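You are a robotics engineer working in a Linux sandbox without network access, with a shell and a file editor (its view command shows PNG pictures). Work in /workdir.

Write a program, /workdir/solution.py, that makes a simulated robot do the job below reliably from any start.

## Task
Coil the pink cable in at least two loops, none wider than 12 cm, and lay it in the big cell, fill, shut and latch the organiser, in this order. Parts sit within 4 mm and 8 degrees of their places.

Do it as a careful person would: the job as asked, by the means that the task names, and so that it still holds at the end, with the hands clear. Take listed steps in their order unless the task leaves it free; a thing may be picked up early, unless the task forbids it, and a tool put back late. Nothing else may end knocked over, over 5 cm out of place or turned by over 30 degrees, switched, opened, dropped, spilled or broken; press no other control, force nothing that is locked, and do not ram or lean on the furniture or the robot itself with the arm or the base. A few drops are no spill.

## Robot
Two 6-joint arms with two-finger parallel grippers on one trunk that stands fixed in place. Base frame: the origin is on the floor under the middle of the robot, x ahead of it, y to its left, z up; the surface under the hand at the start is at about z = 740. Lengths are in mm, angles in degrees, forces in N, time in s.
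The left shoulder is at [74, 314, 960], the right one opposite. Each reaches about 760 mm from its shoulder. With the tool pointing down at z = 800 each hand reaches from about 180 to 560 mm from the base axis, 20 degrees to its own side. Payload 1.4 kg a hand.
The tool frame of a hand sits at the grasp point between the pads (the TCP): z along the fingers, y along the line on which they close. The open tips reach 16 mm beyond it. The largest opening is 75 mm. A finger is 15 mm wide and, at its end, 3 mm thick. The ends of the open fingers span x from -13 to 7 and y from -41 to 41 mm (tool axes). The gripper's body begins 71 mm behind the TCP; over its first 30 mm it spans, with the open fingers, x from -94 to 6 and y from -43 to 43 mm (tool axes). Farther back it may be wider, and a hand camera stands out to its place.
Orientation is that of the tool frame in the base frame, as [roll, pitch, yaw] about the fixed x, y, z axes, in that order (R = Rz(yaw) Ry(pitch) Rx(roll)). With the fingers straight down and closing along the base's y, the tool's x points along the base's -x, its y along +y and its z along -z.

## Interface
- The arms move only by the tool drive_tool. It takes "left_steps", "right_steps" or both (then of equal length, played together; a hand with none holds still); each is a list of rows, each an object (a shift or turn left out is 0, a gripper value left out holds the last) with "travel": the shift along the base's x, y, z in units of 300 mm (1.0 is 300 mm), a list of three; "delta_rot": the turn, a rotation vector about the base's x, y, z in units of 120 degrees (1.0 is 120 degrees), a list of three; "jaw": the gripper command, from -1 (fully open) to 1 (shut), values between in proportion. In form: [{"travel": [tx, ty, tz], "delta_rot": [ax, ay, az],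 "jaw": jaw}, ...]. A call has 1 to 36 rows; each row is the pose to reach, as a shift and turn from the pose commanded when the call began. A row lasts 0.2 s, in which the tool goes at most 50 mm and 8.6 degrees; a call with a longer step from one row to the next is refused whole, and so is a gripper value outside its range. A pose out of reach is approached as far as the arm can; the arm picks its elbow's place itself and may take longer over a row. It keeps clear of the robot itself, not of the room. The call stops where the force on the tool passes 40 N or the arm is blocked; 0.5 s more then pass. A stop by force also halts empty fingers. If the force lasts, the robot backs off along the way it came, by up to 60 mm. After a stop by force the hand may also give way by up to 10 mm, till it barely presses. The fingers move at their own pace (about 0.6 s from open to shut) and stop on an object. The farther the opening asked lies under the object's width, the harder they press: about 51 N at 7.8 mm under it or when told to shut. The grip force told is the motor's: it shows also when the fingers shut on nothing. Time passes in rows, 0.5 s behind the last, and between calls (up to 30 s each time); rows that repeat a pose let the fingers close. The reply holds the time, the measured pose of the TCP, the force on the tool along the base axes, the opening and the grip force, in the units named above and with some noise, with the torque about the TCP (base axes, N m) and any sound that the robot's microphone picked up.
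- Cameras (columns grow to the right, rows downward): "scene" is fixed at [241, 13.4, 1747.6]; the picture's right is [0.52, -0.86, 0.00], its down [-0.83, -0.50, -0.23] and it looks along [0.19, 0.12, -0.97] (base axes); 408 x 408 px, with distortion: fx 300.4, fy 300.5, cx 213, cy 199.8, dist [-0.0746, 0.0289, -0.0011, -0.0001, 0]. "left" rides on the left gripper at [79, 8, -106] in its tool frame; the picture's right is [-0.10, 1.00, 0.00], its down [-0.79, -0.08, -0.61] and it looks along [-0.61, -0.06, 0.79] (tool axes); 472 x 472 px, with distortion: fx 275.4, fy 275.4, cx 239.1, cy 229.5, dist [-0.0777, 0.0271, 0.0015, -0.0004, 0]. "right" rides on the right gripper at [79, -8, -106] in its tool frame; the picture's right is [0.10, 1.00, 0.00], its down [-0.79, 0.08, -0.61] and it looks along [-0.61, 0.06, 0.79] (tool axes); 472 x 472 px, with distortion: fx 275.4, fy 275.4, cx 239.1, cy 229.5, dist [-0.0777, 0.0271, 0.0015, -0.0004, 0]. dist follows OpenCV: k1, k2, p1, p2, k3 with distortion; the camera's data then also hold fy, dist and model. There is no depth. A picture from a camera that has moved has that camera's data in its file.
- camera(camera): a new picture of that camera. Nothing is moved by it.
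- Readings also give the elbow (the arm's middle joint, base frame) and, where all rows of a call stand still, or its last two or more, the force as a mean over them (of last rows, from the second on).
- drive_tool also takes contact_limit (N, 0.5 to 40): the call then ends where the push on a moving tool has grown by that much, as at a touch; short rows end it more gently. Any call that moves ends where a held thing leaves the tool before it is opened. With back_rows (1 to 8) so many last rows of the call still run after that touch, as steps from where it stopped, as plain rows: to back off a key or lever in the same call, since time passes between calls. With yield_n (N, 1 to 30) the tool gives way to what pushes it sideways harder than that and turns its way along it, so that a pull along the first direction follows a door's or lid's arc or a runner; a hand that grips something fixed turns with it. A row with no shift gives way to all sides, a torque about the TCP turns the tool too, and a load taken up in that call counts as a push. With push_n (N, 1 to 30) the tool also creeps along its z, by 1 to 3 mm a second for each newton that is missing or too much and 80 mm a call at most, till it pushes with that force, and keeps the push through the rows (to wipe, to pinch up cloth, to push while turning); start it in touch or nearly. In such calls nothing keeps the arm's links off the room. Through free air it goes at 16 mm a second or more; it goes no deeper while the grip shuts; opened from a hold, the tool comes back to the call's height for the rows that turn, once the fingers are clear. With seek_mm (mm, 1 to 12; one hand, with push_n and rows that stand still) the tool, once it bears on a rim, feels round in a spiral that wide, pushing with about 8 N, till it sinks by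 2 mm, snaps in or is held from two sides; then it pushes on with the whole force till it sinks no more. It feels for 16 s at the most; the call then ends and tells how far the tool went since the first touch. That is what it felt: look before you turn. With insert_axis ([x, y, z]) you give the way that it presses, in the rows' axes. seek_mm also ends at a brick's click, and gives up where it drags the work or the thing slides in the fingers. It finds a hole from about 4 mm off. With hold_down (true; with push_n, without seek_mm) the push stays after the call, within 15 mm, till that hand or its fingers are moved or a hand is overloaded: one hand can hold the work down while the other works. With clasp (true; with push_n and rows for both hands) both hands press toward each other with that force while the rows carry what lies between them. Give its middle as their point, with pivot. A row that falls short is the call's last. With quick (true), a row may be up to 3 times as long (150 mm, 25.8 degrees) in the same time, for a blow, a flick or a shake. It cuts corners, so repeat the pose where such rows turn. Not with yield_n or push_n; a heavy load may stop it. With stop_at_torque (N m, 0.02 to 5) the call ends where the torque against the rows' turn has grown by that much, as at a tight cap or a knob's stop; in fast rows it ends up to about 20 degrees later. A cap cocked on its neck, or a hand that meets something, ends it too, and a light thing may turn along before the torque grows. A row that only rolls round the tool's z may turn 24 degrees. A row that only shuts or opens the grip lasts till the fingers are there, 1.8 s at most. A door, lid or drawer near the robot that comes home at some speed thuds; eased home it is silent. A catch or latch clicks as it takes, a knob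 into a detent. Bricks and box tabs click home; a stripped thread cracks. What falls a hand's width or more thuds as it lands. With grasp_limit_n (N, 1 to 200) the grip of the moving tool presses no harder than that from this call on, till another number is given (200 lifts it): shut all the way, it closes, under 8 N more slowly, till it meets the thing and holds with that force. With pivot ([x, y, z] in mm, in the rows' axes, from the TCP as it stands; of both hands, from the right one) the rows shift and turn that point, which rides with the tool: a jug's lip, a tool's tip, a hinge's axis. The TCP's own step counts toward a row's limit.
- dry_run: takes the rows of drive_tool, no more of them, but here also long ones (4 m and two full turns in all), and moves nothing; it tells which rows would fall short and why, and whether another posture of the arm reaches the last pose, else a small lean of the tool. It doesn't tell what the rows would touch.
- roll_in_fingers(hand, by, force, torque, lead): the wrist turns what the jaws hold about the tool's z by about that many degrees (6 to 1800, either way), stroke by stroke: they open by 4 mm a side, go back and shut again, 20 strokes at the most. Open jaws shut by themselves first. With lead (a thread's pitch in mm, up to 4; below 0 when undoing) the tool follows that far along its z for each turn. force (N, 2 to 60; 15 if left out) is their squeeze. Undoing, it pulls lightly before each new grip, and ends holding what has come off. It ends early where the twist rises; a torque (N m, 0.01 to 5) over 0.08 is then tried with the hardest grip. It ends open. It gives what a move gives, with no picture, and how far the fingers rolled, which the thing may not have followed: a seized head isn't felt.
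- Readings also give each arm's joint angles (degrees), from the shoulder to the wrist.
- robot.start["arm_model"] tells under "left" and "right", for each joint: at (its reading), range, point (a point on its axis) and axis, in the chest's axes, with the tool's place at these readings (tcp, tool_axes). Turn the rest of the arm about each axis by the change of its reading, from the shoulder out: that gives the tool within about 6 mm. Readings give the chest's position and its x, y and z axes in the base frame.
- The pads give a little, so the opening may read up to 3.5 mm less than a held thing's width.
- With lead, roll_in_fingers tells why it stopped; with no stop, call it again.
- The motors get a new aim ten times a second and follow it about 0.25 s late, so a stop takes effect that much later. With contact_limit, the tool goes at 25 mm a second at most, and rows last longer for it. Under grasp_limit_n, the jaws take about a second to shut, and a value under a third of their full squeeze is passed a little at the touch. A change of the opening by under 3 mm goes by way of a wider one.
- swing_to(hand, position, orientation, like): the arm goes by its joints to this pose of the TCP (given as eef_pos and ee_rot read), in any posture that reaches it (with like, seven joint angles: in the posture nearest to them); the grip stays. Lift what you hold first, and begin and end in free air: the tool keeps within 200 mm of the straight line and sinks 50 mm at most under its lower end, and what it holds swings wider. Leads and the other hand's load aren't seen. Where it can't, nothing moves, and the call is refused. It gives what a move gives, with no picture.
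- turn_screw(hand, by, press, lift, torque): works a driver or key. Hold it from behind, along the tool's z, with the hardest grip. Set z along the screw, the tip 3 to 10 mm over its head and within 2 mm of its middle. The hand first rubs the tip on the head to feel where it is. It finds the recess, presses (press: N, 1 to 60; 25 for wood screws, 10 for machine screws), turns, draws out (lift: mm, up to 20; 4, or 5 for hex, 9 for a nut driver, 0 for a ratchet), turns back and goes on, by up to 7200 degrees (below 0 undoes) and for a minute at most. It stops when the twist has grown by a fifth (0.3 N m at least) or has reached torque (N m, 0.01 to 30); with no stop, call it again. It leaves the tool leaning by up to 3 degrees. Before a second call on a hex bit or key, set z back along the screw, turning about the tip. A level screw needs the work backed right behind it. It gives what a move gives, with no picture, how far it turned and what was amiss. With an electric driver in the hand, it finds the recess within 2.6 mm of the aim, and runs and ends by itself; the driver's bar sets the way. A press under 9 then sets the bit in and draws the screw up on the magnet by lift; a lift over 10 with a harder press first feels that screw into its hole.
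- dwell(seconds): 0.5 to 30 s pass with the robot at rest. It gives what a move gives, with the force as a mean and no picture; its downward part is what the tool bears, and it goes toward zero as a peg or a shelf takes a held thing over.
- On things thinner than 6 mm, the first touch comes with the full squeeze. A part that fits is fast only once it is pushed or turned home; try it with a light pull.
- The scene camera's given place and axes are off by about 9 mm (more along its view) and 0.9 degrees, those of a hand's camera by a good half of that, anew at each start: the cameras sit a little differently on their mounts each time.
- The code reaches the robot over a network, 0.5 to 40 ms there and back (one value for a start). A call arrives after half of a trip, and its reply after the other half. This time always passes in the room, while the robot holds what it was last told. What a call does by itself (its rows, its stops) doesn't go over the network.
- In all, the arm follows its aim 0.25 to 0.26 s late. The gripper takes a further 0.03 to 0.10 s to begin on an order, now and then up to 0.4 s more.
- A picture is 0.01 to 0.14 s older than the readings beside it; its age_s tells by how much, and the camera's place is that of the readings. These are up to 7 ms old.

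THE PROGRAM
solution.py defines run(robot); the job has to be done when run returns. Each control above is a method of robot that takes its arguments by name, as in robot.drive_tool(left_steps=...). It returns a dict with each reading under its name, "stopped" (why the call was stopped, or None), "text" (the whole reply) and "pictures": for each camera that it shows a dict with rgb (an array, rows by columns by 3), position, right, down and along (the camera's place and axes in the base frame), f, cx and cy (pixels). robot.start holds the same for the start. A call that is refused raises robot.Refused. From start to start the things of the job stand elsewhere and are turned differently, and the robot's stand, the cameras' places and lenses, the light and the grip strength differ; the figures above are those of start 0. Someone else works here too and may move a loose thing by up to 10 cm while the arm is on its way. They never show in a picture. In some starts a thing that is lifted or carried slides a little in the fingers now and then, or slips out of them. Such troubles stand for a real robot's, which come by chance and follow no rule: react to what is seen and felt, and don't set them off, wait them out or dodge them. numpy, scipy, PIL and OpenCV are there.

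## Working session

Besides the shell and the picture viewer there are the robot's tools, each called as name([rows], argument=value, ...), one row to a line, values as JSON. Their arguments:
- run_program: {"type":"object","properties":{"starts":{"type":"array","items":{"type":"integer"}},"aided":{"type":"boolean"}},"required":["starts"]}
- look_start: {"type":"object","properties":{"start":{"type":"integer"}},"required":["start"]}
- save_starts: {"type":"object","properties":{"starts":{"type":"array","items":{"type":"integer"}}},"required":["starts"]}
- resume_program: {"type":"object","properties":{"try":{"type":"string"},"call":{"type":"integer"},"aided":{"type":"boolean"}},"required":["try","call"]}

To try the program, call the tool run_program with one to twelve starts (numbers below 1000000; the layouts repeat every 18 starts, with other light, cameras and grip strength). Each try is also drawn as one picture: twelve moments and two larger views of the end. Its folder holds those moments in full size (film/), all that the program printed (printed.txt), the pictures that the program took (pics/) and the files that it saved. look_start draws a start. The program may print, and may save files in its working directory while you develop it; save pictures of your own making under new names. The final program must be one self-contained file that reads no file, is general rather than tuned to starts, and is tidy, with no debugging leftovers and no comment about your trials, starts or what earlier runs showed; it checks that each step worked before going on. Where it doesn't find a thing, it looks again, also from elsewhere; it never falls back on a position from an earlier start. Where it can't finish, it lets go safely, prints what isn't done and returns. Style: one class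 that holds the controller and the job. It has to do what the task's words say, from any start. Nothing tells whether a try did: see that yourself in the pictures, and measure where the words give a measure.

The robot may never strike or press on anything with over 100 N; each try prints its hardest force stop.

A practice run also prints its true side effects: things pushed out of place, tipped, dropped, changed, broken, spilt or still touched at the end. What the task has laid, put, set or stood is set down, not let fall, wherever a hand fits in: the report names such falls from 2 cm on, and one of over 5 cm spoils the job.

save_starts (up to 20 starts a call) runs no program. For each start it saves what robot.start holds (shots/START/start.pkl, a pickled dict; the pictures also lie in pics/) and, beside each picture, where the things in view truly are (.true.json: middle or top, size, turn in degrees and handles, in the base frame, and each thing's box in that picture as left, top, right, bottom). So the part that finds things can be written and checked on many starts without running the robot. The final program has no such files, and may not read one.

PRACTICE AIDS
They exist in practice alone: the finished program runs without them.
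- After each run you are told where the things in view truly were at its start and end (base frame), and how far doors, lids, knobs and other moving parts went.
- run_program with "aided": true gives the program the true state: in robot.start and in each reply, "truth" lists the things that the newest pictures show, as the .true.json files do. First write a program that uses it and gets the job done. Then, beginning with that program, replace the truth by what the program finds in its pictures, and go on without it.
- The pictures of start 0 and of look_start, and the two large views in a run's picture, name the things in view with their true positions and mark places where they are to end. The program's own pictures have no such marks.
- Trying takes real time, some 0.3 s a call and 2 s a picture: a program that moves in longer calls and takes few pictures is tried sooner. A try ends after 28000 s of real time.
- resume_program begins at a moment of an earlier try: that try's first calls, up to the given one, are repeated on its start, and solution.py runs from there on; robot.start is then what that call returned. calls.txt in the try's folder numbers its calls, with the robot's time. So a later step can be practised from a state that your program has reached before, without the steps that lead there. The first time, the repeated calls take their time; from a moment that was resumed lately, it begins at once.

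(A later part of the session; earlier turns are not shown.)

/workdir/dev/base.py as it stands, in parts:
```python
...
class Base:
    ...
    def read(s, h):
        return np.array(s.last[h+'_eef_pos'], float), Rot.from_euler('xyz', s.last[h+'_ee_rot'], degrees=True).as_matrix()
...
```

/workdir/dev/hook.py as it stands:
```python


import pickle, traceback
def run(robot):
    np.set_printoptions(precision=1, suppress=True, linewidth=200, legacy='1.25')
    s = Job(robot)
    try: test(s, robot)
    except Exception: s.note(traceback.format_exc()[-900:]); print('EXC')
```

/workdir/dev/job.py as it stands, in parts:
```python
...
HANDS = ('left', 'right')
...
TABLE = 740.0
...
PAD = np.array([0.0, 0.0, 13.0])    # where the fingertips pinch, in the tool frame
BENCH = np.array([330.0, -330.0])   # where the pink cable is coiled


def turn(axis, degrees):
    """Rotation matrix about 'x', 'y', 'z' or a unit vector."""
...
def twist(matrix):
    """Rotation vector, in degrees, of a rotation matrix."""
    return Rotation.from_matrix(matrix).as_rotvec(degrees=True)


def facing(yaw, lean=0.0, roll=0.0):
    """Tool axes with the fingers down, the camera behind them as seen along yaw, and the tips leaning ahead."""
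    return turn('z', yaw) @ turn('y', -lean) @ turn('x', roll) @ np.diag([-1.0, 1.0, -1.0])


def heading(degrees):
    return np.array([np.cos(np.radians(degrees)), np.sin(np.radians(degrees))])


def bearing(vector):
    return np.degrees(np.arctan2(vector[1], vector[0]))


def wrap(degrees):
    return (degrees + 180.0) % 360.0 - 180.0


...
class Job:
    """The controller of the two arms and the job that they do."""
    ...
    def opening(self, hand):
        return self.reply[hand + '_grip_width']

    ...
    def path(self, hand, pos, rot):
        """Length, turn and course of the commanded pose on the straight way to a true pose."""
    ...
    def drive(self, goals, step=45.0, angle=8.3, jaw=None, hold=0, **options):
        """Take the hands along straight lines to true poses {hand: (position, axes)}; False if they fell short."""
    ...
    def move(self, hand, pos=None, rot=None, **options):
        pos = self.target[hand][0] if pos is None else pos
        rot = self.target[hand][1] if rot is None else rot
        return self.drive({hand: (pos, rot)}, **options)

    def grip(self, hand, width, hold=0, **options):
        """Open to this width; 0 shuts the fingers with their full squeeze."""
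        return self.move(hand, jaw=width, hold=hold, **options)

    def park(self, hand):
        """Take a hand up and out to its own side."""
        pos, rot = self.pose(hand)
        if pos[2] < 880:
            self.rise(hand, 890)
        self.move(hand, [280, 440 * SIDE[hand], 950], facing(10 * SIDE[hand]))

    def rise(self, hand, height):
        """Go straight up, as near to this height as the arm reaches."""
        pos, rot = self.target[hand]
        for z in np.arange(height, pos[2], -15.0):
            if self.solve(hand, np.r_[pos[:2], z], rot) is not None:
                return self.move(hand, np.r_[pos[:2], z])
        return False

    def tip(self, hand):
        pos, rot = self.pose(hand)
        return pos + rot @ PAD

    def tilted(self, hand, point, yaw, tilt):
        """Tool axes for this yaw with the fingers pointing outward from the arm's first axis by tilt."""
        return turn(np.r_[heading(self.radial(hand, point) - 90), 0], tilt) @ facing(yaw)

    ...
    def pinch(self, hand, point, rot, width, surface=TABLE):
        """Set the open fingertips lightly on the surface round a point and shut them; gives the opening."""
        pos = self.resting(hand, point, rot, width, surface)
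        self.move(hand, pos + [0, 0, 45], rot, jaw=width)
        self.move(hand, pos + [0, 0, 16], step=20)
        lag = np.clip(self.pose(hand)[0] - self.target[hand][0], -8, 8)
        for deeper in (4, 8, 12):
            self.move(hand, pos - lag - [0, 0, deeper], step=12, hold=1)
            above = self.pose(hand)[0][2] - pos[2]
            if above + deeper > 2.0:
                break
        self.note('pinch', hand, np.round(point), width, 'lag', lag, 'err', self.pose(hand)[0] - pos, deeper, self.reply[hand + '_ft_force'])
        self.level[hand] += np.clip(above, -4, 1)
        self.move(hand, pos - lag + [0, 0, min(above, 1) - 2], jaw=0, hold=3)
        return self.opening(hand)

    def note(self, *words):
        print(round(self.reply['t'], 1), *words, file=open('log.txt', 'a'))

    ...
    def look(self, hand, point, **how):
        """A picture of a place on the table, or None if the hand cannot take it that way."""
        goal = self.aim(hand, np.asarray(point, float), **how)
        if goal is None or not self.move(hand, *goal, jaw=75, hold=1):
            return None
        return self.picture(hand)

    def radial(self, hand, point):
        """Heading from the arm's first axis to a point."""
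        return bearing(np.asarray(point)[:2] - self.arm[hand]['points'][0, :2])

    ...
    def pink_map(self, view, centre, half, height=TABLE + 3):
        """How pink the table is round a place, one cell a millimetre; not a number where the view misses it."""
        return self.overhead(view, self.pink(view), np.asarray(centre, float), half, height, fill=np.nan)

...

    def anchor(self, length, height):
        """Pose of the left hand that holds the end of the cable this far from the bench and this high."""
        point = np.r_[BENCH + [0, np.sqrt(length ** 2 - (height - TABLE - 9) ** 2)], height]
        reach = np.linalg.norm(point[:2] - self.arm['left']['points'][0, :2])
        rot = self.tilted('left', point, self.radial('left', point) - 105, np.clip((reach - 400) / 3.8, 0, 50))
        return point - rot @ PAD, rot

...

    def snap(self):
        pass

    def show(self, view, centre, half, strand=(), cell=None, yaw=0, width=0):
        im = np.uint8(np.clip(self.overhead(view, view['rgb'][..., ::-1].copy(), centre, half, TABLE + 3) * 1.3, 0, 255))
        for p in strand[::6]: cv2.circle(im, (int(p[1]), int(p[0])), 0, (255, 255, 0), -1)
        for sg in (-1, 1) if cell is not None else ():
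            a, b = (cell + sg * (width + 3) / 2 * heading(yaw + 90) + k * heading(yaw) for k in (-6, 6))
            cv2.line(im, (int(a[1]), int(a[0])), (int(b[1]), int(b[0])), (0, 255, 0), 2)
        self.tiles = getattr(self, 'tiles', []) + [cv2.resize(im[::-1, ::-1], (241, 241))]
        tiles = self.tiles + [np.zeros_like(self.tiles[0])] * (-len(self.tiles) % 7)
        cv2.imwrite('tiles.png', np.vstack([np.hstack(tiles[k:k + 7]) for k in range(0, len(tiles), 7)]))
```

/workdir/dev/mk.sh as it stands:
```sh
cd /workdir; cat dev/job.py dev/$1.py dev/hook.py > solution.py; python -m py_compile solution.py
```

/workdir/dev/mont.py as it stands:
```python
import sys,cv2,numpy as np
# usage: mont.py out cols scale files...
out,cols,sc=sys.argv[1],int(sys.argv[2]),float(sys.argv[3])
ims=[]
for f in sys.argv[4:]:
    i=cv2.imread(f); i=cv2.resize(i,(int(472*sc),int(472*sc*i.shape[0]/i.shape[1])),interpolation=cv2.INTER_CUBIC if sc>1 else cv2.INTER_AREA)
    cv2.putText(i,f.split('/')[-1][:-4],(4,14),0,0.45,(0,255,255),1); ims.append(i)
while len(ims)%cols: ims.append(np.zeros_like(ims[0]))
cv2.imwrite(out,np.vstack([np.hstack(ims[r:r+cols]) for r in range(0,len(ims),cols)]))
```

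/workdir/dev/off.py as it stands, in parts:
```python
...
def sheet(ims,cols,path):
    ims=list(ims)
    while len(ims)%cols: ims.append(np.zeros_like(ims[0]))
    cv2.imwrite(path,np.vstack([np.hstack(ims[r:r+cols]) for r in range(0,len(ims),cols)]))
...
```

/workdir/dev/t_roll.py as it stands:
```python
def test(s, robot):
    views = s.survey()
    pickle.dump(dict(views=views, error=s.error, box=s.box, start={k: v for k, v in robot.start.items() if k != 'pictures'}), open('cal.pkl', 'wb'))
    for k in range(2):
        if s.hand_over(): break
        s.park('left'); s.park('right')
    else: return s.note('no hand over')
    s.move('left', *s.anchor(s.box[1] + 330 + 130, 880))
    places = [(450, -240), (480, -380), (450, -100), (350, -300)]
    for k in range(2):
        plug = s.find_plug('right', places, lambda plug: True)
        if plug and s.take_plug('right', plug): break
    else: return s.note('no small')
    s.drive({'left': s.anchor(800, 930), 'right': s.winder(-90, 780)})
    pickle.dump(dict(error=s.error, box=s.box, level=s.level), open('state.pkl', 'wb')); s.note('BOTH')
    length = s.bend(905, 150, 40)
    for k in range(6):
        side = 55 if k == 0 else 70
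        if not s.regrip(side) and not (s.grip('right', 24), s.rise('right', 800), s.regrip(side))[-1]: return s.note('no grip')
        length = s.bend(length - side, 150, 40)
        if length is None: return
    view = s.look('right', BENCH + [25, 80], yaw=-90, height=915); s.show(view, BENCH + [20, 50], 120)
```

View /workdir/v/a.png

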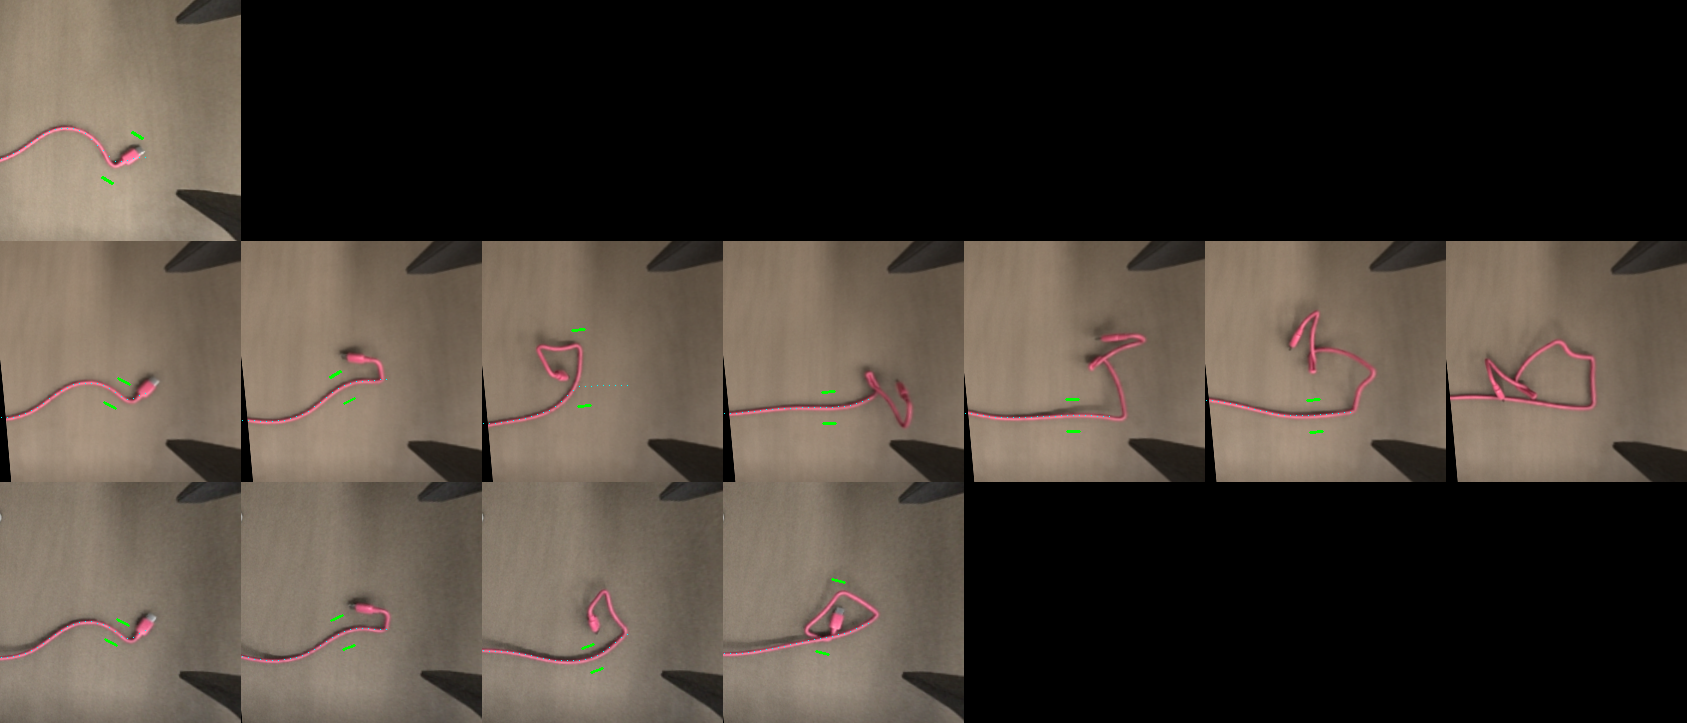

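```bash
cd /workdir
python - <<'E'
s=open('dev/job.py').read()
s=s.replace("""        self.move(hand, pos + [0, 0, 45], rot, jaw=width)
        self.move(hand, pos + [0, 0, 16], step=20)
""","""        self.move(hand, pos + [0, 0, 45], rot, jaw=width)
        self.move(hand, pos + [0, 0, 9], step=20)
""").replace("step=12, hold=1)\n            above","step=5, hold=1)\n            above")
a=s.index("    def anchor(self"); b=s.index("    def snap(self")
s=s[:a]+'''    def anchor(self, length, height=TAUT):
        """Pose of the left hand that holds the end of the cable this far from the bench."""
        point = np.r_[BENCH + [0, length], height]
        reach = np.linalg.norm(point[:2] - self.arm['left']['points'][0, :2])
        rot = self.tilted('left', point, self.radial('left', point) - 105, np.clip((reach - 400) / 3.8, 0, 50))
        return point - rot @ PAD, rot

    def winder(self, yaw, height=TAUT):
        """Pose of the right hand over the bench."""
        return np.r_[BENCH, height + PAD[2] + self.level['right']], facing(yaw)

    def span(self):
        return np.linalg.norm(self.tip('left') - self.tip('right'))

    def tighten(self, length):
        """Draw the cable taut between the hands; gives its length there and the span asked for, or None."""
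        for extra in (18, 28, 40):
            self.drive({'left': self.anchor(length + extra), 'right': self.winder(-90)}, step=35, hold=1)
            span = self.span()
            self.note('taut', round(length), extra, round(span), self.reply['left_ft_force'], self.reply['right_ft_force'], self.opening('right'))
            if length + extra - span > 11:
                return span, length + extra
        return None

    def bend(self, length, angle, back):
        """Turn the right hand against the taut cable, which leaves a corner in it, and lay it down slack."""
        taut = self.tighten(length)
        if taut is None:
            return None
        length, asked = taut
        self.drive({'left': self.anchor(asked - 8), 'right': self.winder(angle - 90)}, angle=14, quick=True)
        self.note('turned', round(self.span()), self.reply['left_ft_force'], self.reply['right_ft_force'], self.opening('right'))
        self.snap()
        self.drive({'left': self.anchor(length - 25), 'right': self.winder(angle - 90 - back, TABLE + 5)})
        self.grip('right', min(self.opening('right') + 16, 75))
        self.move('right', self.target['right'][0] + [0, 0, 45])
        return length

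    @staticmethod
    def standing(top, last):
        """Cells, 2 mm apart, of the strand that enters a map at the left and runs as far as its first corner."""
        score = ndi.gaussian_filter(np.clip(np.nan_to_num(top), 0, 0.9), 0.8)
        for column in range(score.shape[1] - 6, 0, -4):
            if score[:, column].max() > 0.5 and not np.isnan(top[score[:, column].argmax(), column + 5]):
                break
        rows = np.flatnonzero(score[:, column] > 0.5)
        if not len(rows):
            return np.zeros((0, 2))
        cell, course, cells = np.array([rows[0] + 1.0, column]), -90.0, []
        ahead = np.arange(2, 13, 2.0)
        while cell[1] > last and len(cells) < 150:
            swings = np.arange(-60, 61, 3.0) if not cells else np.arange(-30, 31, 3.0)
            rays = cell[:, None, None] + heading(course + swings)[:, :, None] * ahead
            fit = ndi.map_coordinates(score, rays, order=1).mean(1)
            best = (fit - (0.001 if not cells else 0.003) * np.abs(swings)).argmax()
            if fit[best] < 0.4:
                break
            cells.append((*cell, course + swings[best]))
            course += swings[best]
            cell = cell + 2 * heading(course)
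            if len(cells) > 10 and abs(course - cells[-8][2]) > 50:
                break
        cells = np.array(cells)[:, :2] if cells else np.zeros((0, 2))
        return np.vstack([cells, cell + np.outer([0, 2, 4], heading(course))])

    @staticmethod
    def bundle(top, strand, side):
        """A grip about a side's length from the strand's corner that takes in the turns running along it there.

        Gives its middle, yaw and opening, and how far it is from the corner."""
        top = np.clip(np.nan_to_num(top), 0, 0.9)
        mask = top > 0.45
        room = ndi.distance_transform_edt(~mask)
        slope = ndi.gaussian_filter(top, 1.0, (1, 0)) + 1j * ndi.gaussian_filter(top, 1.0, (0, 1))
        run = np.degrees(np.angle(ndi.gaussian_filter(-slope ** 2, 2.5))) / 2
        across, along, best = np.arange(-60, 71), np.arange(-7, 8), (-np.inf, None, None, None, None)
        low, high = np.meshgrid(np.arange(0, 53), np.arange(68, len(across)), indexing='ij')
        for steps in range(int(side - 24) // 2, min(int(side + 16) // 2, len(strand) - 7), 2):
            cell = strand[-1 - steps]
            for aside in (0, -15, 15):
                yaw = bearing(strand[-1 - steps + 6] - strand[-1 - steps - 6]) + aside
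                grid = (cell[:, None, None] + heading(yaw + 90)[:, None, None] * across[:, None]
                        + heading(yaw)[:, None, None] * along)
                pink, way, clear = (ndi.map_coordinates(layer, grid, order=0) for layer in (mask * 1.0, run, room))
                askew = np.abs(wrap(2 * (way - yaw))) / 2
                worth = np.r_[0, np.cumsum((pink * np.interp(askew, (25, 45, 65), (1, 0, -2))).sum(1))] / 65
                clear = np.interp(clear.min(1), (0, 3, 6, 12), (-4, -1.5, 0, 0.3))
                score = (worth[high] - worth[low] + clear[low] + clear[high] - 0.006 * (high - low)
                         - 0.02 * abs(2 * steps - side) - 0.01 * abs(aside) - 99 * (high - low > 77))
                a, b = np.unravel_index(score.argmax(), score.shape)
                if score[a, b] > best[0]:
                    middle = cell + heading(yaw + 90) * (across[low[a, b]] + across[high[a, b]]) / 2
                    best = score[a, b], middle, yaw, high[a, b] - low[a, b] - 3, 2 * steps
        return best[1:]

    def regrip(self, side):
        """Pinch the cable about a side's length on from the last corner; gives that length, or None."""
        view = self.look('right', BENCH + [25, 100], yaw=-90, height=930)
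        centre, half = BENCH + [20, 70], 130
        top = self.pink_map(view, centre, half)
        strand = self.standing(top, half - 70 - 15)
        cell, yaw, width, side = self.bundle(top, strand, side)
        self.show(view, centre, half, strand, cell, yaw, width)
        if cell is None:
            return None
        held = self.pinch('right', cell + centre - half, facing(np.clip(yaw, -112, -30)), width)
        self.note('held', held, 'side', side)
        return side

'''+s[b:]
s=s.replace("# where the pink cable is coiled\n","# where the pink cable is coiled\nTAUT = 786.0                        # height of the taut cable, clear of the organiser\n")
s=s.replace("        self.tiles = getattr","        self.kept = getattr(self, 'kept', []) + [self.pink_map(view, centre, half).astype(np.float16)]; np.save('maps.npy', np.array(self.kept))\n        self.tiles = getattr")
s=s.replace("strand[::6]","strand[::2]")
open('dev/job.py','w').write(s)
s=open('dev/t_roll.py').read()
a=s.index("    s.drive({'left': s.anchor(800")
s=s[:a]+'''    s.drive({'left': s.anchor(800, 830), 'right': s.winder(-90, 800)})
    pickle.dump(dict(error=s.error, box=s.box, level=s.level), open('state.pkl', 'wb')); s.note('BOTH')
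    length = s.bend(900, 110, 50)
    for k in range(13):
        side = s.regrip((50, 60, 68)[min(k, 2)])
        new = side and s.bend(length - side, 155, 45)
        if not new:
            s.drive({'left': s.anchor(length - 25), 'right': s.winder(-90, 745)}); s.grip('right', 40); s.rise('right', 800)
        length = new or length
        if length < 260: break
    view = s.look('right', BENCH + [25, 100], yaw=-90, height=930); s.show(view, BENCH + [20, 70], 130)
'''
open('dev/t_roll.py','w').write(s)
E
cat > v/t1.py <<'E'
import sys,time; sys.path.insert(0,'/workdir/dev')
from off import *
ims=[]
for k in (13,2,7):
    I=cv2.imread(f'/workdir/runs/016_start{k}/tiles.png').astype(np.float32)
    for j in range(7):
        t=I[:,241*j:241*j+241][::-1,::-1]
        if t.max()==0: continue
        top=Job.pink(dict(rgb=t[...,::-1])); top=ndi.grey_closing(top,3); top[t.sum(2)==0]=np.nan
        t0=time.time(); st=Job.standing(top,55); cell,yaw,w,side=Job.bundle(top,st,65)
        im=cv2.cvtColor(np.uint8(np.clip(np.nan_to_num(top),0,1)*200),cv2.COLOR_GRAY2BGR)
        for p in st[::2]: cv2.circle(im,(int(p[1]),int(p[0])),0,(0,0,255),-1)
        for sg in (-1,1) if cell is not None else ():
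            a,b=(cell+sg*(w+3)/2*heading(yaw+90)+q*heading(yaw) for q in (-6,6)); cv2.line(im,(int(a[1]),int(a[0])),(int(b[1]),int(b[0])),(0,255,0),2)
        ims.append(im[::-1,::-1])
print(time.time()-t0)
sheet(ims,6,'/workdir/v/a.png')
E
python v/t1.py
```

```text
0.015630006790161133
```

View /workdir/v/a.png

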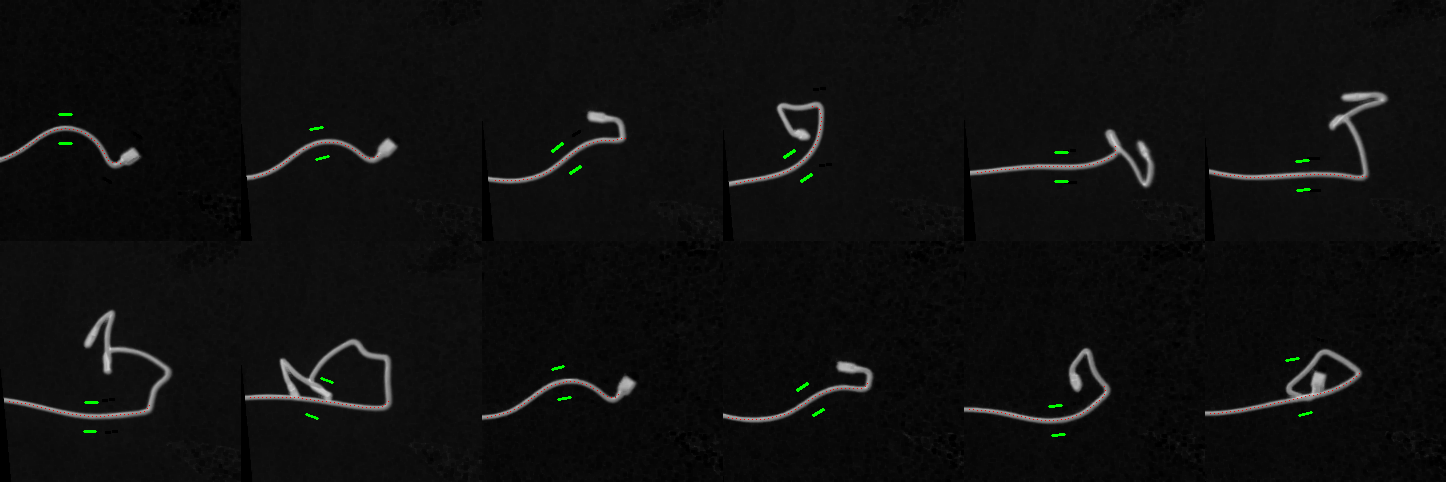

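```bash
cd /workdir; sh dev/mk.sh t_roll; cat > dev/tiles.sh <<'E'
cd /workdir; python - "$@" <<'P'
import cv2,numpy as np,glob,sys
I=[cv2.imread(f) for f in sorted(glob.glob(f'runs/{sys.argv[1]}_start*/{sys.argv[2] if len(sys.argv)>2 else "tiles"}.png'))]
print(sorted(glob.glob(f'runs/{sys.argv[1]}_start*/tiles.png')))
cv2.imwrite('v/a.png',np.vstack([np.vstack([i,np.full((4,i.shape[1],3),255,np.uint8)]) for i in I]))
P
E
```

```text
(no output)
```

run_program(starts=[13,2,4], aided=true)

```text
start 13: the program ran to its end; ended at 317 s after 224 calls; force stops 0; side effects: guest lead a is still touched; picture: runs/017_start13/film.png
truly, at the start (base frame, mm): pink cable middle [277.0, -136.0, 742.0]; big cell top [363.0, 90.0, 742.0], turned -100.0 degrees; guest cable organiser middle [366.0, 123.0, 753.0], turned -100.0 degrees; strapped white cable middle [410.0, 183.0, 752.0], turned -100.0 degrees; strapped white cable middle [439.0, 411.0, 750.0], turned 117.0 degrees; small pink plug middle [364.0, -117.0, 743.0], turned -127.0 degrees; wide pink plug middle [401.0, -70.0, 744.0], turned -127.0 degrees; organiser lid middle [497.0, 101.0, 751.0], turned to 188.4 degrees (shut 0.0, open 200.0)
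truly, at the end (base frame, mm): pink cable middle [347.0, -268.0, 755.0]; big cell top [388.0, 80.0, 742.0], turned -94.0 degrees; guest cable organiser middle [389.0, 113.0, 753.0], turned -94.0 degrees; strapped white cable middle [426.0, 178.0, 752.0], turned -94.0 degrees; strapped white cable middle [439.0, 411.0, 750.0], turned 117.0 degrees; wide pink plug middle [344.0, -124.0, 791.0], turned -72.0 degrees; small pink plug middle [358.0, -267.0, 746.0], turned 45.0 degrees; organiser lid middle [520.0, 105.0, 751.0], turned to 188.4 degrees (shut 0.0, open 200.0)
truly, parts that move: organiser lid turns from 0 (shut) to 200 (open) degrees: 188.4 at the start, 188.4 to 188.4 on the way, 188.4 at the end; right organiser latch turns from 0 (shut) to 110 (open) degrees: 88 at the start, 88 to 88 on the way, 88 at the end; left organiser latch turns from 0 (shut) to 110 (open) degrees: 88 at the start, 88 to 88 on the way, 88 at the end

start 2: the program ran to its end; ended at 294 s after 213 calls; force stops 0; side effects: guest lead a is still touched; picture: runs/017_start2/film.png
truly, at the start (base frame, mm): pink cable middle [352.0, -336.0, 742.0]; big cell top [382.0, 11.0, 742.0], turned -81.0 degrees; guest cable organiser middle [375.0, 43.0, 753.0], turned -81.0 degrees; strapped white cable middle [397.0, 115.0, 752.0], turned -81.0 degrees; strapped white cable middle [335.0, 274.0, 750.0], turned -89.0 degrees; organiser lid middle [505.0, 65.0, 751.0], turned to 188.4 degrees (shut 0.0, open 200.0); wide pink plug middle [490.0, -249.0, 744.0], turned -68.0 degrees; small pink plug middle [512.0, -305.0, 743.0], turned -68.0 degrees; leaflet middle [709.0, -5.0, 873.0], turned -105.0 degrees
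truly, at the end (base frame, mm): pink cable middle [427.0, -341.0, 757.0]; big cell top [390.0, 11.0, 742.0], turned -80.0 degrees; guest cable organiser middle [382.0, 44.0, 753.0], turned -80.0 degrees; strapped white cable middle [402.0, 115.0, 752.0], turned -80.0 degrees; strapped white cable middle [335.0, 274.0, 750.0], turned -90.0 degrees; wide pink plug middle [345.0, -127.0, 795.0], turned -75.0 degrees; organiser lid middle [512.0, 67.0, 751.0], turned to 188.4 degrees (shut 0.0, open 200.0); small pink plug middle [490.0, -396.0, 749.0], turned -114.0 degrees; right organiser latch middle [594.0, 25.0, 743.0], turned to 88.0 degrees (shut 0.0, open 110.0); leaflet middle [709.0, -5.0, 873.0], turned -105.0 degrees
truly, parts that move: organiser lid turns from 0 (shut) to 200 (open) degrees: 188.4 at the start, 188.4 to 188.4 on the way, 188.4 at the end; left organiser latch turns from 0 (shut) to 110 (open) degrees: 88 at the start, 88 to 88 on the way, 88 at the end; right organiser latch turns from 0 (shut) to 110 (open) degrees: 88 at the start, 88 to 88 on the way, 88 at the end

start 4: the program ran to its end; ended at 271 s after 200 calls; force stops 0; side effects: guest lead a is still touched; picture: runs/017_start4/film.png
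truly, at the start (base frame, mm): pink cable middle [302.0, -409.0, 742.0]; big cell top [332.0, -38.0, 742.0], turned -90.0 degrees; guest cable organiser middle [330.0, -5.0, 753.0], turned -90.0 degrees; strapped white cable middle [363.0, 62.0, 752.0], turned -90.0 degrees; strapped white cable middle [431.0, 209.0, 750.0], turned 94.0 degrees; wide pink plug middle [448.0, -336.0, 744.0], turned -74.0 degrees; organiser lid middle [462.0, -4.0, 751.0], turned to 188.4 degrees (shut 0.0, open 200.0); small pink plug middle [464.0, -394.0, 743.0], turned -74.0 degrees; leaflet middle [710.0, -20.0, 873.0], turned -85.0 degrees
truly, at the end (base frame, mm): pink cable middle [316.0, -281.0, 752.0]; big cell top [393.0, -32.0, 742.0], turned -93.0 degrees; guest cable organiser middle [393.0, 2.0, 753.0], turned -93.0 degrees; strapped white cable middle [432.0, 67.0, 752.0], turned -94.0 degrees; strapped white cable middle [431.0, 209.0, 750.0], turned 94.0 degrees; wide pink plug middle [335.0, -105.0, 793.0], turned -73.0 degrees; small pink plug middle [307.0, -334.0, 755.0], turned -103.0 degrees; organiser lid middle [525.0, -5.0, 751.0], turned to 188.4 degrees (shut 0.0, open 200.0); right organiser latch middle [595.0, -65.0, 743.0], turned to 88.0 degrees (shut 0.0, open 110.0); leaflet middle [710.0, -20.0, 873.0], turned -86.0 degrees
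truly, parts that move: organiser lid turns from 0 (shut) to 200 (open) degrees: 188.4 at the start, 188.4 to 188.4 on the way, 188.4 at the end; left organiser latch turns from 0 (shut) to 110 (open) degrees: 88 at the start, 88 to 88 on the way, 88 at the end; right organiser latch turns from 0 (shut) to 110 (open) degrees: 88 at the start, 88 to 88 on the way, 88 at the end
```

```bash
cd /workdir; sh dev/tiles.sh 017; for k in 13 2 4; do echo == $k; grep -v "pinch\|plug\|turned" runs/017_start$k/log.txt | cut -c1-100 | awk '/taut/{printf "T%s+%s=%s ",$3,$4,$5; next} /held/{printf "| h%s s%s ",$3,$5; next} {print}'; done
```

```text
['runs/017_start13/tiles.png', 'runs/017_start2/tiles.png', 'runs/017_start4/tiles.png']
== 13
37.1 box [356.2  88.4 -10.1] [(31, 483), (28, 317), (30, 423), (29, 489), (30, 382), (29, 305), (32,
| h14.4 s | h15.6 s | h9.9 s 85.5 BOTH
T900+18=902 | h1.5 s50 T852+18=852 | h1.5 s60 T792+18=787 | h9.9 s48 T739+18=744 | h4.9 s44 T700+18=694 | h1.5 s68 T626+18=640 T626+28=644 T626+40=646 | h6.8 s44 T602+18=598 | h4.6 s60 T538+18=550 T538+28=555 T538+40=560 | h6.5 s44 T516+18=507 | h1.9 s68 T439+18=452 T439+28=456 T439+40=459 | h1.5 s68 T391+18=380 | h0.8 s68 T312+18=302 288.9 short: 73 ['right hand out of reach, approached as far as the arm can: row 3 (row 3: the arm w
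289.7 short: 107 ['right hand out of reach, approached as far as the arm can: row 1 (row 1: the arm 
290.4 short: 62 ['right hand out of reach, approached as far as the arm can: row 1 (row 1: the arm w
291.7 short: 116 ['right hand out of reach, approached as far as the arm can: row 1 (row 1: the arm 
| h0.0 s68 T234+18=252 T234+28=261 T234+40=274 | h1.5 s68 T234+18=225 == 2
40.5 box [377.3   7.3   9.3] [(34, 351), (34, 432), (31, 369), (28, 493), (30, 395), (29, 498), (35,
| h14.1 s | h14.7 s | h9.6 s 86.6 BOTH
T900+18=902 | h1.1 s50 T852+18=858 | h1.3 s60 T798+18=794 | h9.9 s52 T742+18=731 | h1.3 s68 T663+18=661 | h2.6 s48 T613+18=602 | h10.9 s56 T546+18=552 | h4.6 s44 T508+18=526 T508+28=533 T508+40=545 | h5.0 s44 T508+18=526 T508+28=532 T508+40=543 | h1.3 s68 T484+18=457 | h1.4 s68 T389+18=378 | h1.0 s68 T310+18=300 273.9 short: 65 ['right hand out of reach, approached as far as the arm can: row 3 (row 3: the arm w
274.6 short: 99 ['right hand out of reach, approached as far as the arm can: row 1 (row 1: the arm w
| h0.6 s68 T232+18=222 == 4
39.4 box [339.2 -33.5   1.7] [(34, 433), (36, 372), (32, 439), (29, 490), (34, 410), (34, 463), (35,
| h14.3 s | h14.0 s | h9.7 s 85.5 BOTH
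T900+18=903 | h1.4 s50 T853+18=856 | h0.9 s60 T796+18=792 | h4.4 s56 T736+18=732 | h0.0 s68 T664+18=657 | h4.8 s52 T605+18=594 | h4.8 s72 T522+18=538 T522+28=545 T522+40=558 | h3.0 s44 T550+18=543 | h1.4 s68 T475+18=455 | h3.7 s56 T399+18=386 | h3.0 s52 T334+18=320 | h6.7 s56 T264+18=255 
```

View /workdir/v/a.png

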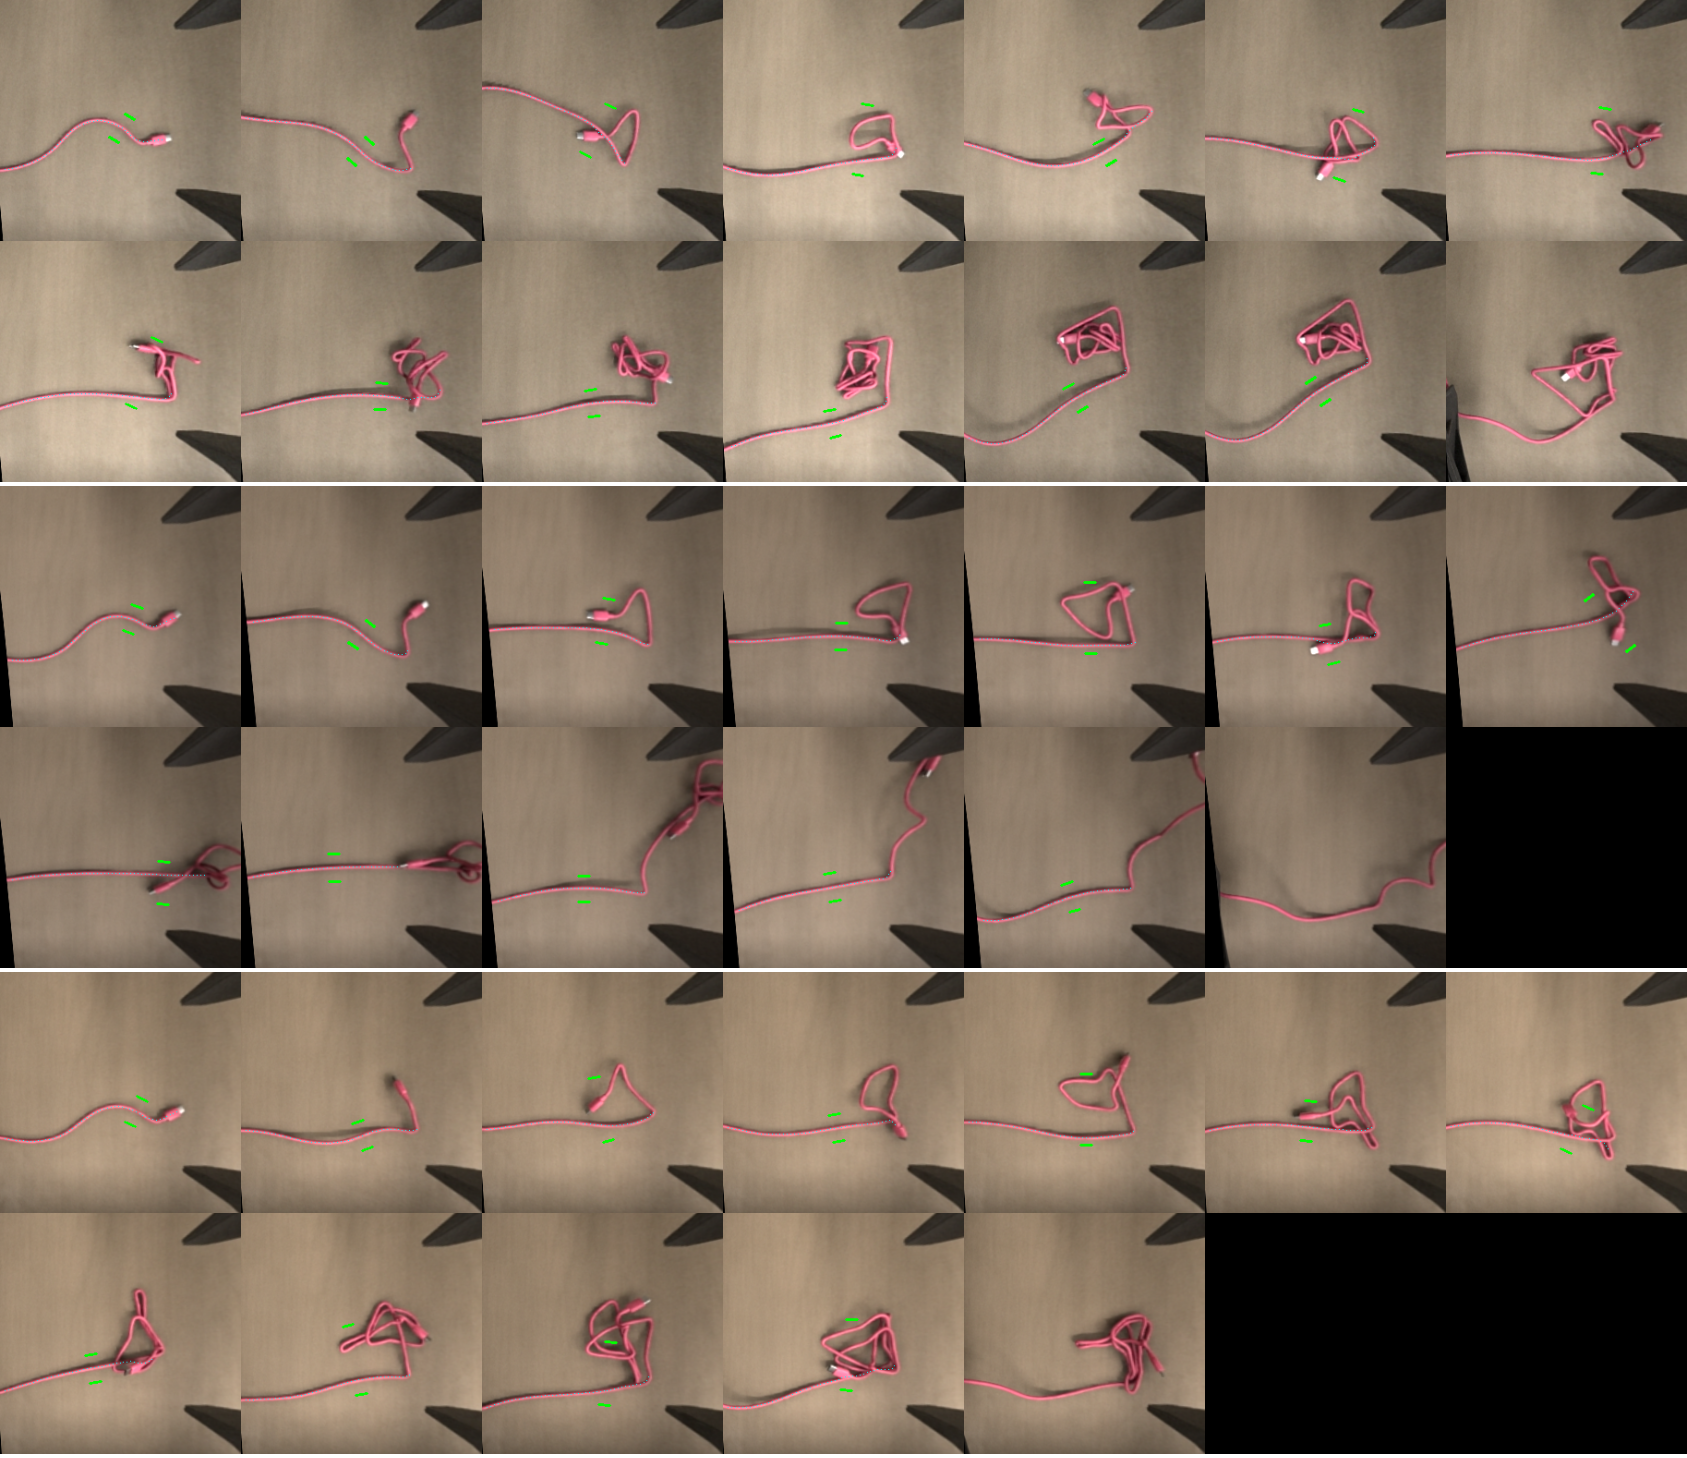

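View /workdir/runs/017_start4/film.png

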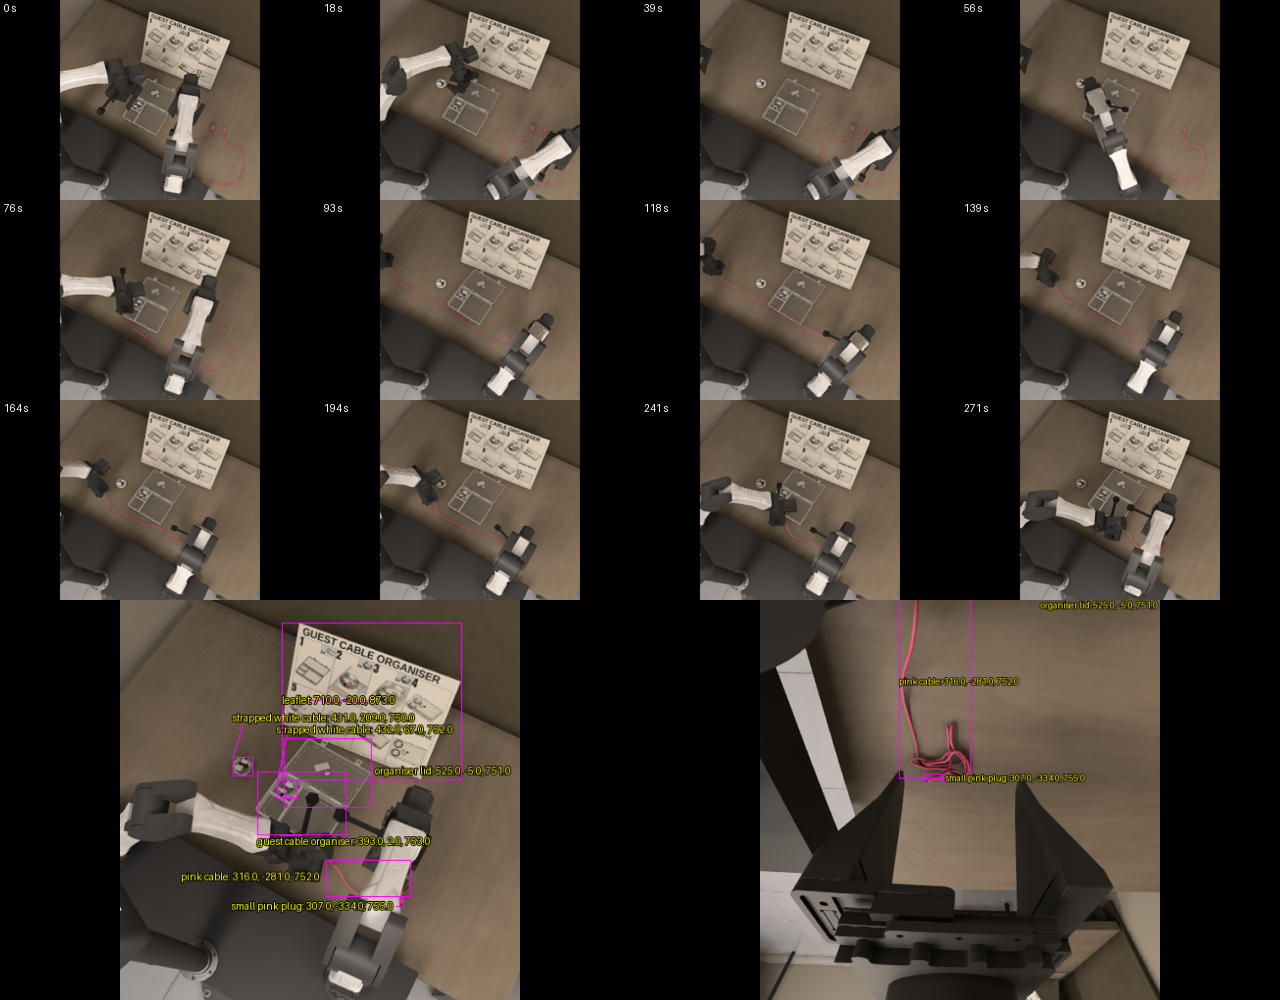

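```bash
cd /workdir; grep -h "pinch left\|plug left" runs/017_start*/log.txt | cut -c1-200; grep -h "short" runs/017_start13/log.txt | head -1 | cut -c1-500; ls runs/017_start4/pics | grep left.png | tail -3;  python dev/mont.py v/b.png 4 0.8 $(ls runs/017_start4/pics/*left.png | tail -2) $(ls runs/017_start13/pics/*left.png | tail -2)
```

```text
65.4 plug left (array([392.3,  96.1]), 39.5064420355853, 15.970562748477139) [(array([385.8,  96.2]), 36.361167899678854, 15.970562748477139)]
70.1 pinch left [386.  96.] 40 lag [ 0.3 -2.8  4.3] err [ 1.2 -1.5  0.6] 4 [-0.2, -1.4, 5.3]
66.0 plug left (array([380.4,  18.9]), 97.81420442256798, 16.88854381999832) [(array([376. ,  16.5]), 92.83339951154016, 15.0)]
70.2 pinch left [376.  16.] 40 lag [ 1.2 -1.   6.5] err [ 0.7 -1.2 -0.3] 4 [-0.5, -0.5, 4.0]
64.6 plug left (array([339.8, -26.8]), 109.7731575486675, 16.204650534085253) [(array([337.3, -27.5]), 104.87993102520873, 15.492422502470642)]
69.4 pinch left [337. -27.] 40 lag [ 2.1 -1.4  7.1] err [ 1.4 -1.2  1.4] 4 [0.4, -0.1, 4.0]
288.9 short: 73 ['right hand out of reach, approached as far as the arm can: row 3 (row 3: the arm would meet the other arm; short by 33.0 mm and 7.0 degrees)', "right joints allow a turn about the tool's z of: [40.0, 0.0]"]
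021_left.png
063_left.png
065_left.png
```

View /workdir/v/b.png

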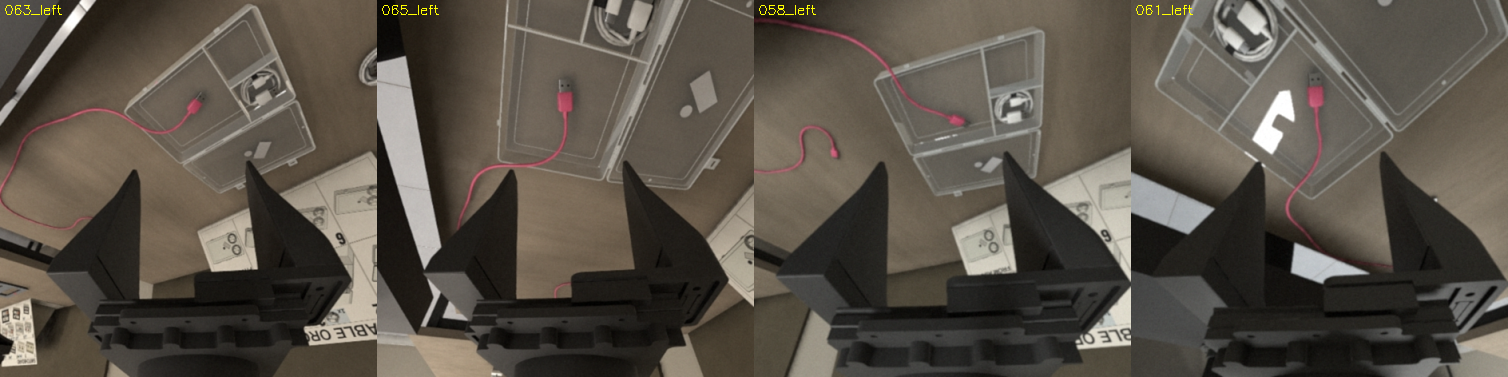

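```bash
cd /workdir
cat > dev/t_dry.py <<'E'

def test(s, robot):
    import re
    for h in HANDS: s.park(h)
    s.move('right', [330, -330, 830], facing(0)); s.move('left', [330, 50, 830], facing(-120))
    def rows(h, poses):
        p0, r0 = s.command[h]
        return [dict(travel=list((p - r @ PAD - p0) / 300), delta_rot=list(twist(r @ r0.T) / 120)) for p, r in poses]
    for X in (330, 390):
      for ldir, lt, ly in ((-62, 50, -167), (-62, 60, -167), (-80, 60, -167), (-80, 70, -167), (-62, 60, -140), (-62, 45, -90), (-62, 60, -90)):
        out = []
        for ry, rt, rz in ((-90, 0, 743), (-90, 15, 743), (-50, 0, 786), (0, 0, 786), (45, 0, 786), (45, 20, 786)):
            RL = turn(np.r_[heading(ldir - 90), 0], lt) @ facing(ly); RR = turn('x', rt) @ facing(ry)
            D = np.arange(260, 49, -10)
            t = robot.dry_run(left_steps=rows('left', [(np.array([X, -330 + d, 786.]), RL) for d in D]), right_steps=rows('right', [(np.array([X, -330, rz]), RR) for d in D]))['text']
            m = re.search(r'row (\d+): ([^;]*)', t)
            out.append((int(D[int(m[1]) - 1]), m[2][-14:]) if m else t[:60])
        s.note(X, ldir, lt, ly, out)
    s.note(t)
E
sh dev/mk.sh t_dry
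```

```text
(no output)
```

run_program(starts=[1], aided=true)

```text
start 1: the program ran to its end; ended at 13 s after 88 calls; force stops 0; side effects: none; picture: runs/018_start1/film.png
truly, at the start (base frame, mm): pink cable middle [320.0, -256.0, 742.0]; big cell top [299.0, 6.0, 742.0], turned -104.0 degrees; guest cable organiser middle [305.0, 39.0, 753.0], turned -104.0 degrees; strapped white cable middle [353.0, 96.0, 752.0], turned -104.0 degrees; strapped white cable middle [335.0, 234.0, 750.0], turned -178.0 degrees; organiser lid middle [433.0, 7.0, 751.0], turned to 188.4 degrees (shut 0.0, open 200.0); wide pink plug middle [483.0, -261.0, 744.0], turned -102.0 degrees; small pink plug middle [470.0, -319.0, 743.0], turned -102.0 degrees; leaflet middle [631.0, -44.0, 873.0], turned -94.0 degrees
truly, at the end (base frame, mm): pink cable middle [320.0, -256.0, 742.0]; big cell top [299.0, 6.0, 742.0], turned -104.0 degrees; guest cable organiser middle [305.0, 39.0, 753.0], turned -104.0 degrees; strapped white cable middle [353.0, 96.0, 752.0], turned -104.0 degrees; strapped white cable middle [335.0, 234.0, 750.0], turned -178.0 degrees; organiser lid middle [433.0, 7.0, 751.0], turned to 188.4 degrees (shut 0.0, open 200.0); small pink plug middle [470.0, -319.0, 743.0], turned -102.0 degrees; wide pink plug middle [483.0, -261.0, 744.0], turned -102.0 degrees; right organiser latch middle [491.0, -65.0, 743.0], turned to 88.0 degrees (shut 0.0, open 110.0); leaflet middle [631.0, -44.0, 873.0], turned -94.0 degrees
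truly, parts that move: organiser lid turns from 0 (shut) to 200 (open) degrees: 188.4 at the start, 188.4 to 188.4 on the way, 188.4 at the end; right organiser latch turns from 0 (shut) to 110 (open) degrees: 88 at the start, 88 to 88 on the way, 88 at the end
```

```bash
cd /workdir; cut -c1-700 runs/018_start1/log.txt | head -22
```

```text
9.0 330 -62 50 -167 ['every row is in reach', 'every row is in reach', 'every row is in reach', 'every row is in reach', 'every row is in reach', 'every row is in reach']
9.0 330 -62 60 -167 ['every row is in reach', 'every row is in reach', 'every row is in reach', 'every row is in reach', 'every row is in reach', 'every row is in reach']
9.0 330 -80 60 -167 ['every row is in reach', 'every row is in reach', 'every row is in reach', 'every row is in reach', 'every row is in reach', 'every row is in reach']
9.0 330 -80 70 -167 ['every row is in reach', 'every row is in reach', 'every row is in reach', 'every row is in reach', 'every row is in reach', 'every row is in reach']
9.0 330 -62 60 -140 ['every row is in reach', 'every row is in reach', 'every row is in reach', 'every row is in reach', 'every row is in reach', 'every row is in reach']
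9.0 330 -62 45 -90 ['every row is in reach', 'every row is in reach', 'every row is in reach', 'every row is in reach', 'every row is in reach', 'every row is in reach']
9.0 330 -62 60 -90 ['every row is in reach', 'every row is in reach', 'every row is in reach', 'every row is in reach', 'every row is in reach', 'every row is in reach']
9.0 390 -62 50 -167 ['every row is in reach', 'every row is in reach', 'every row is in reach', 'every row is in reach', 'every row is in reach', 'every row is in reach']
9.0 390 -62 60 -167 ['every row is in reach', 'every row is in reach', 'every row is in reach', 'every row is in reach', 'every row is in reach', 'every row is in reach']
9.0 390 -80 60 -167 ['every row is in reach', 'every row is in reach', 'every row is in reach', 'every row is in reach', 'every row is in reach', 'every row is in reach']
9.0 390 -80 70 -167 ['every row is in reach', 'every row is in reach', 'every row is in reach', 'every row is in reach', 'every row is in reach', 'every row is in reach']
9.0 390 -62 60 -140 ['every row is in reach', 'every row is in reach', 'every row is in reach', 'every row is in reach', 'every row is in reach', 'every row is in reach']
9.0 390 -62 45 -90 ['every row is in reach', 'every row is in reach', 'every row is in reach', 'every row is in reach', 'every row is in reach', 'every row is in reach']
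9.0 390 -62 60 -90 ['every row is in reach', 'every row is in reach', 'every row is in reach', 'every row is in reach', 'every row is in reach', 'every row is in reach']
9.0 every row is in reach
```

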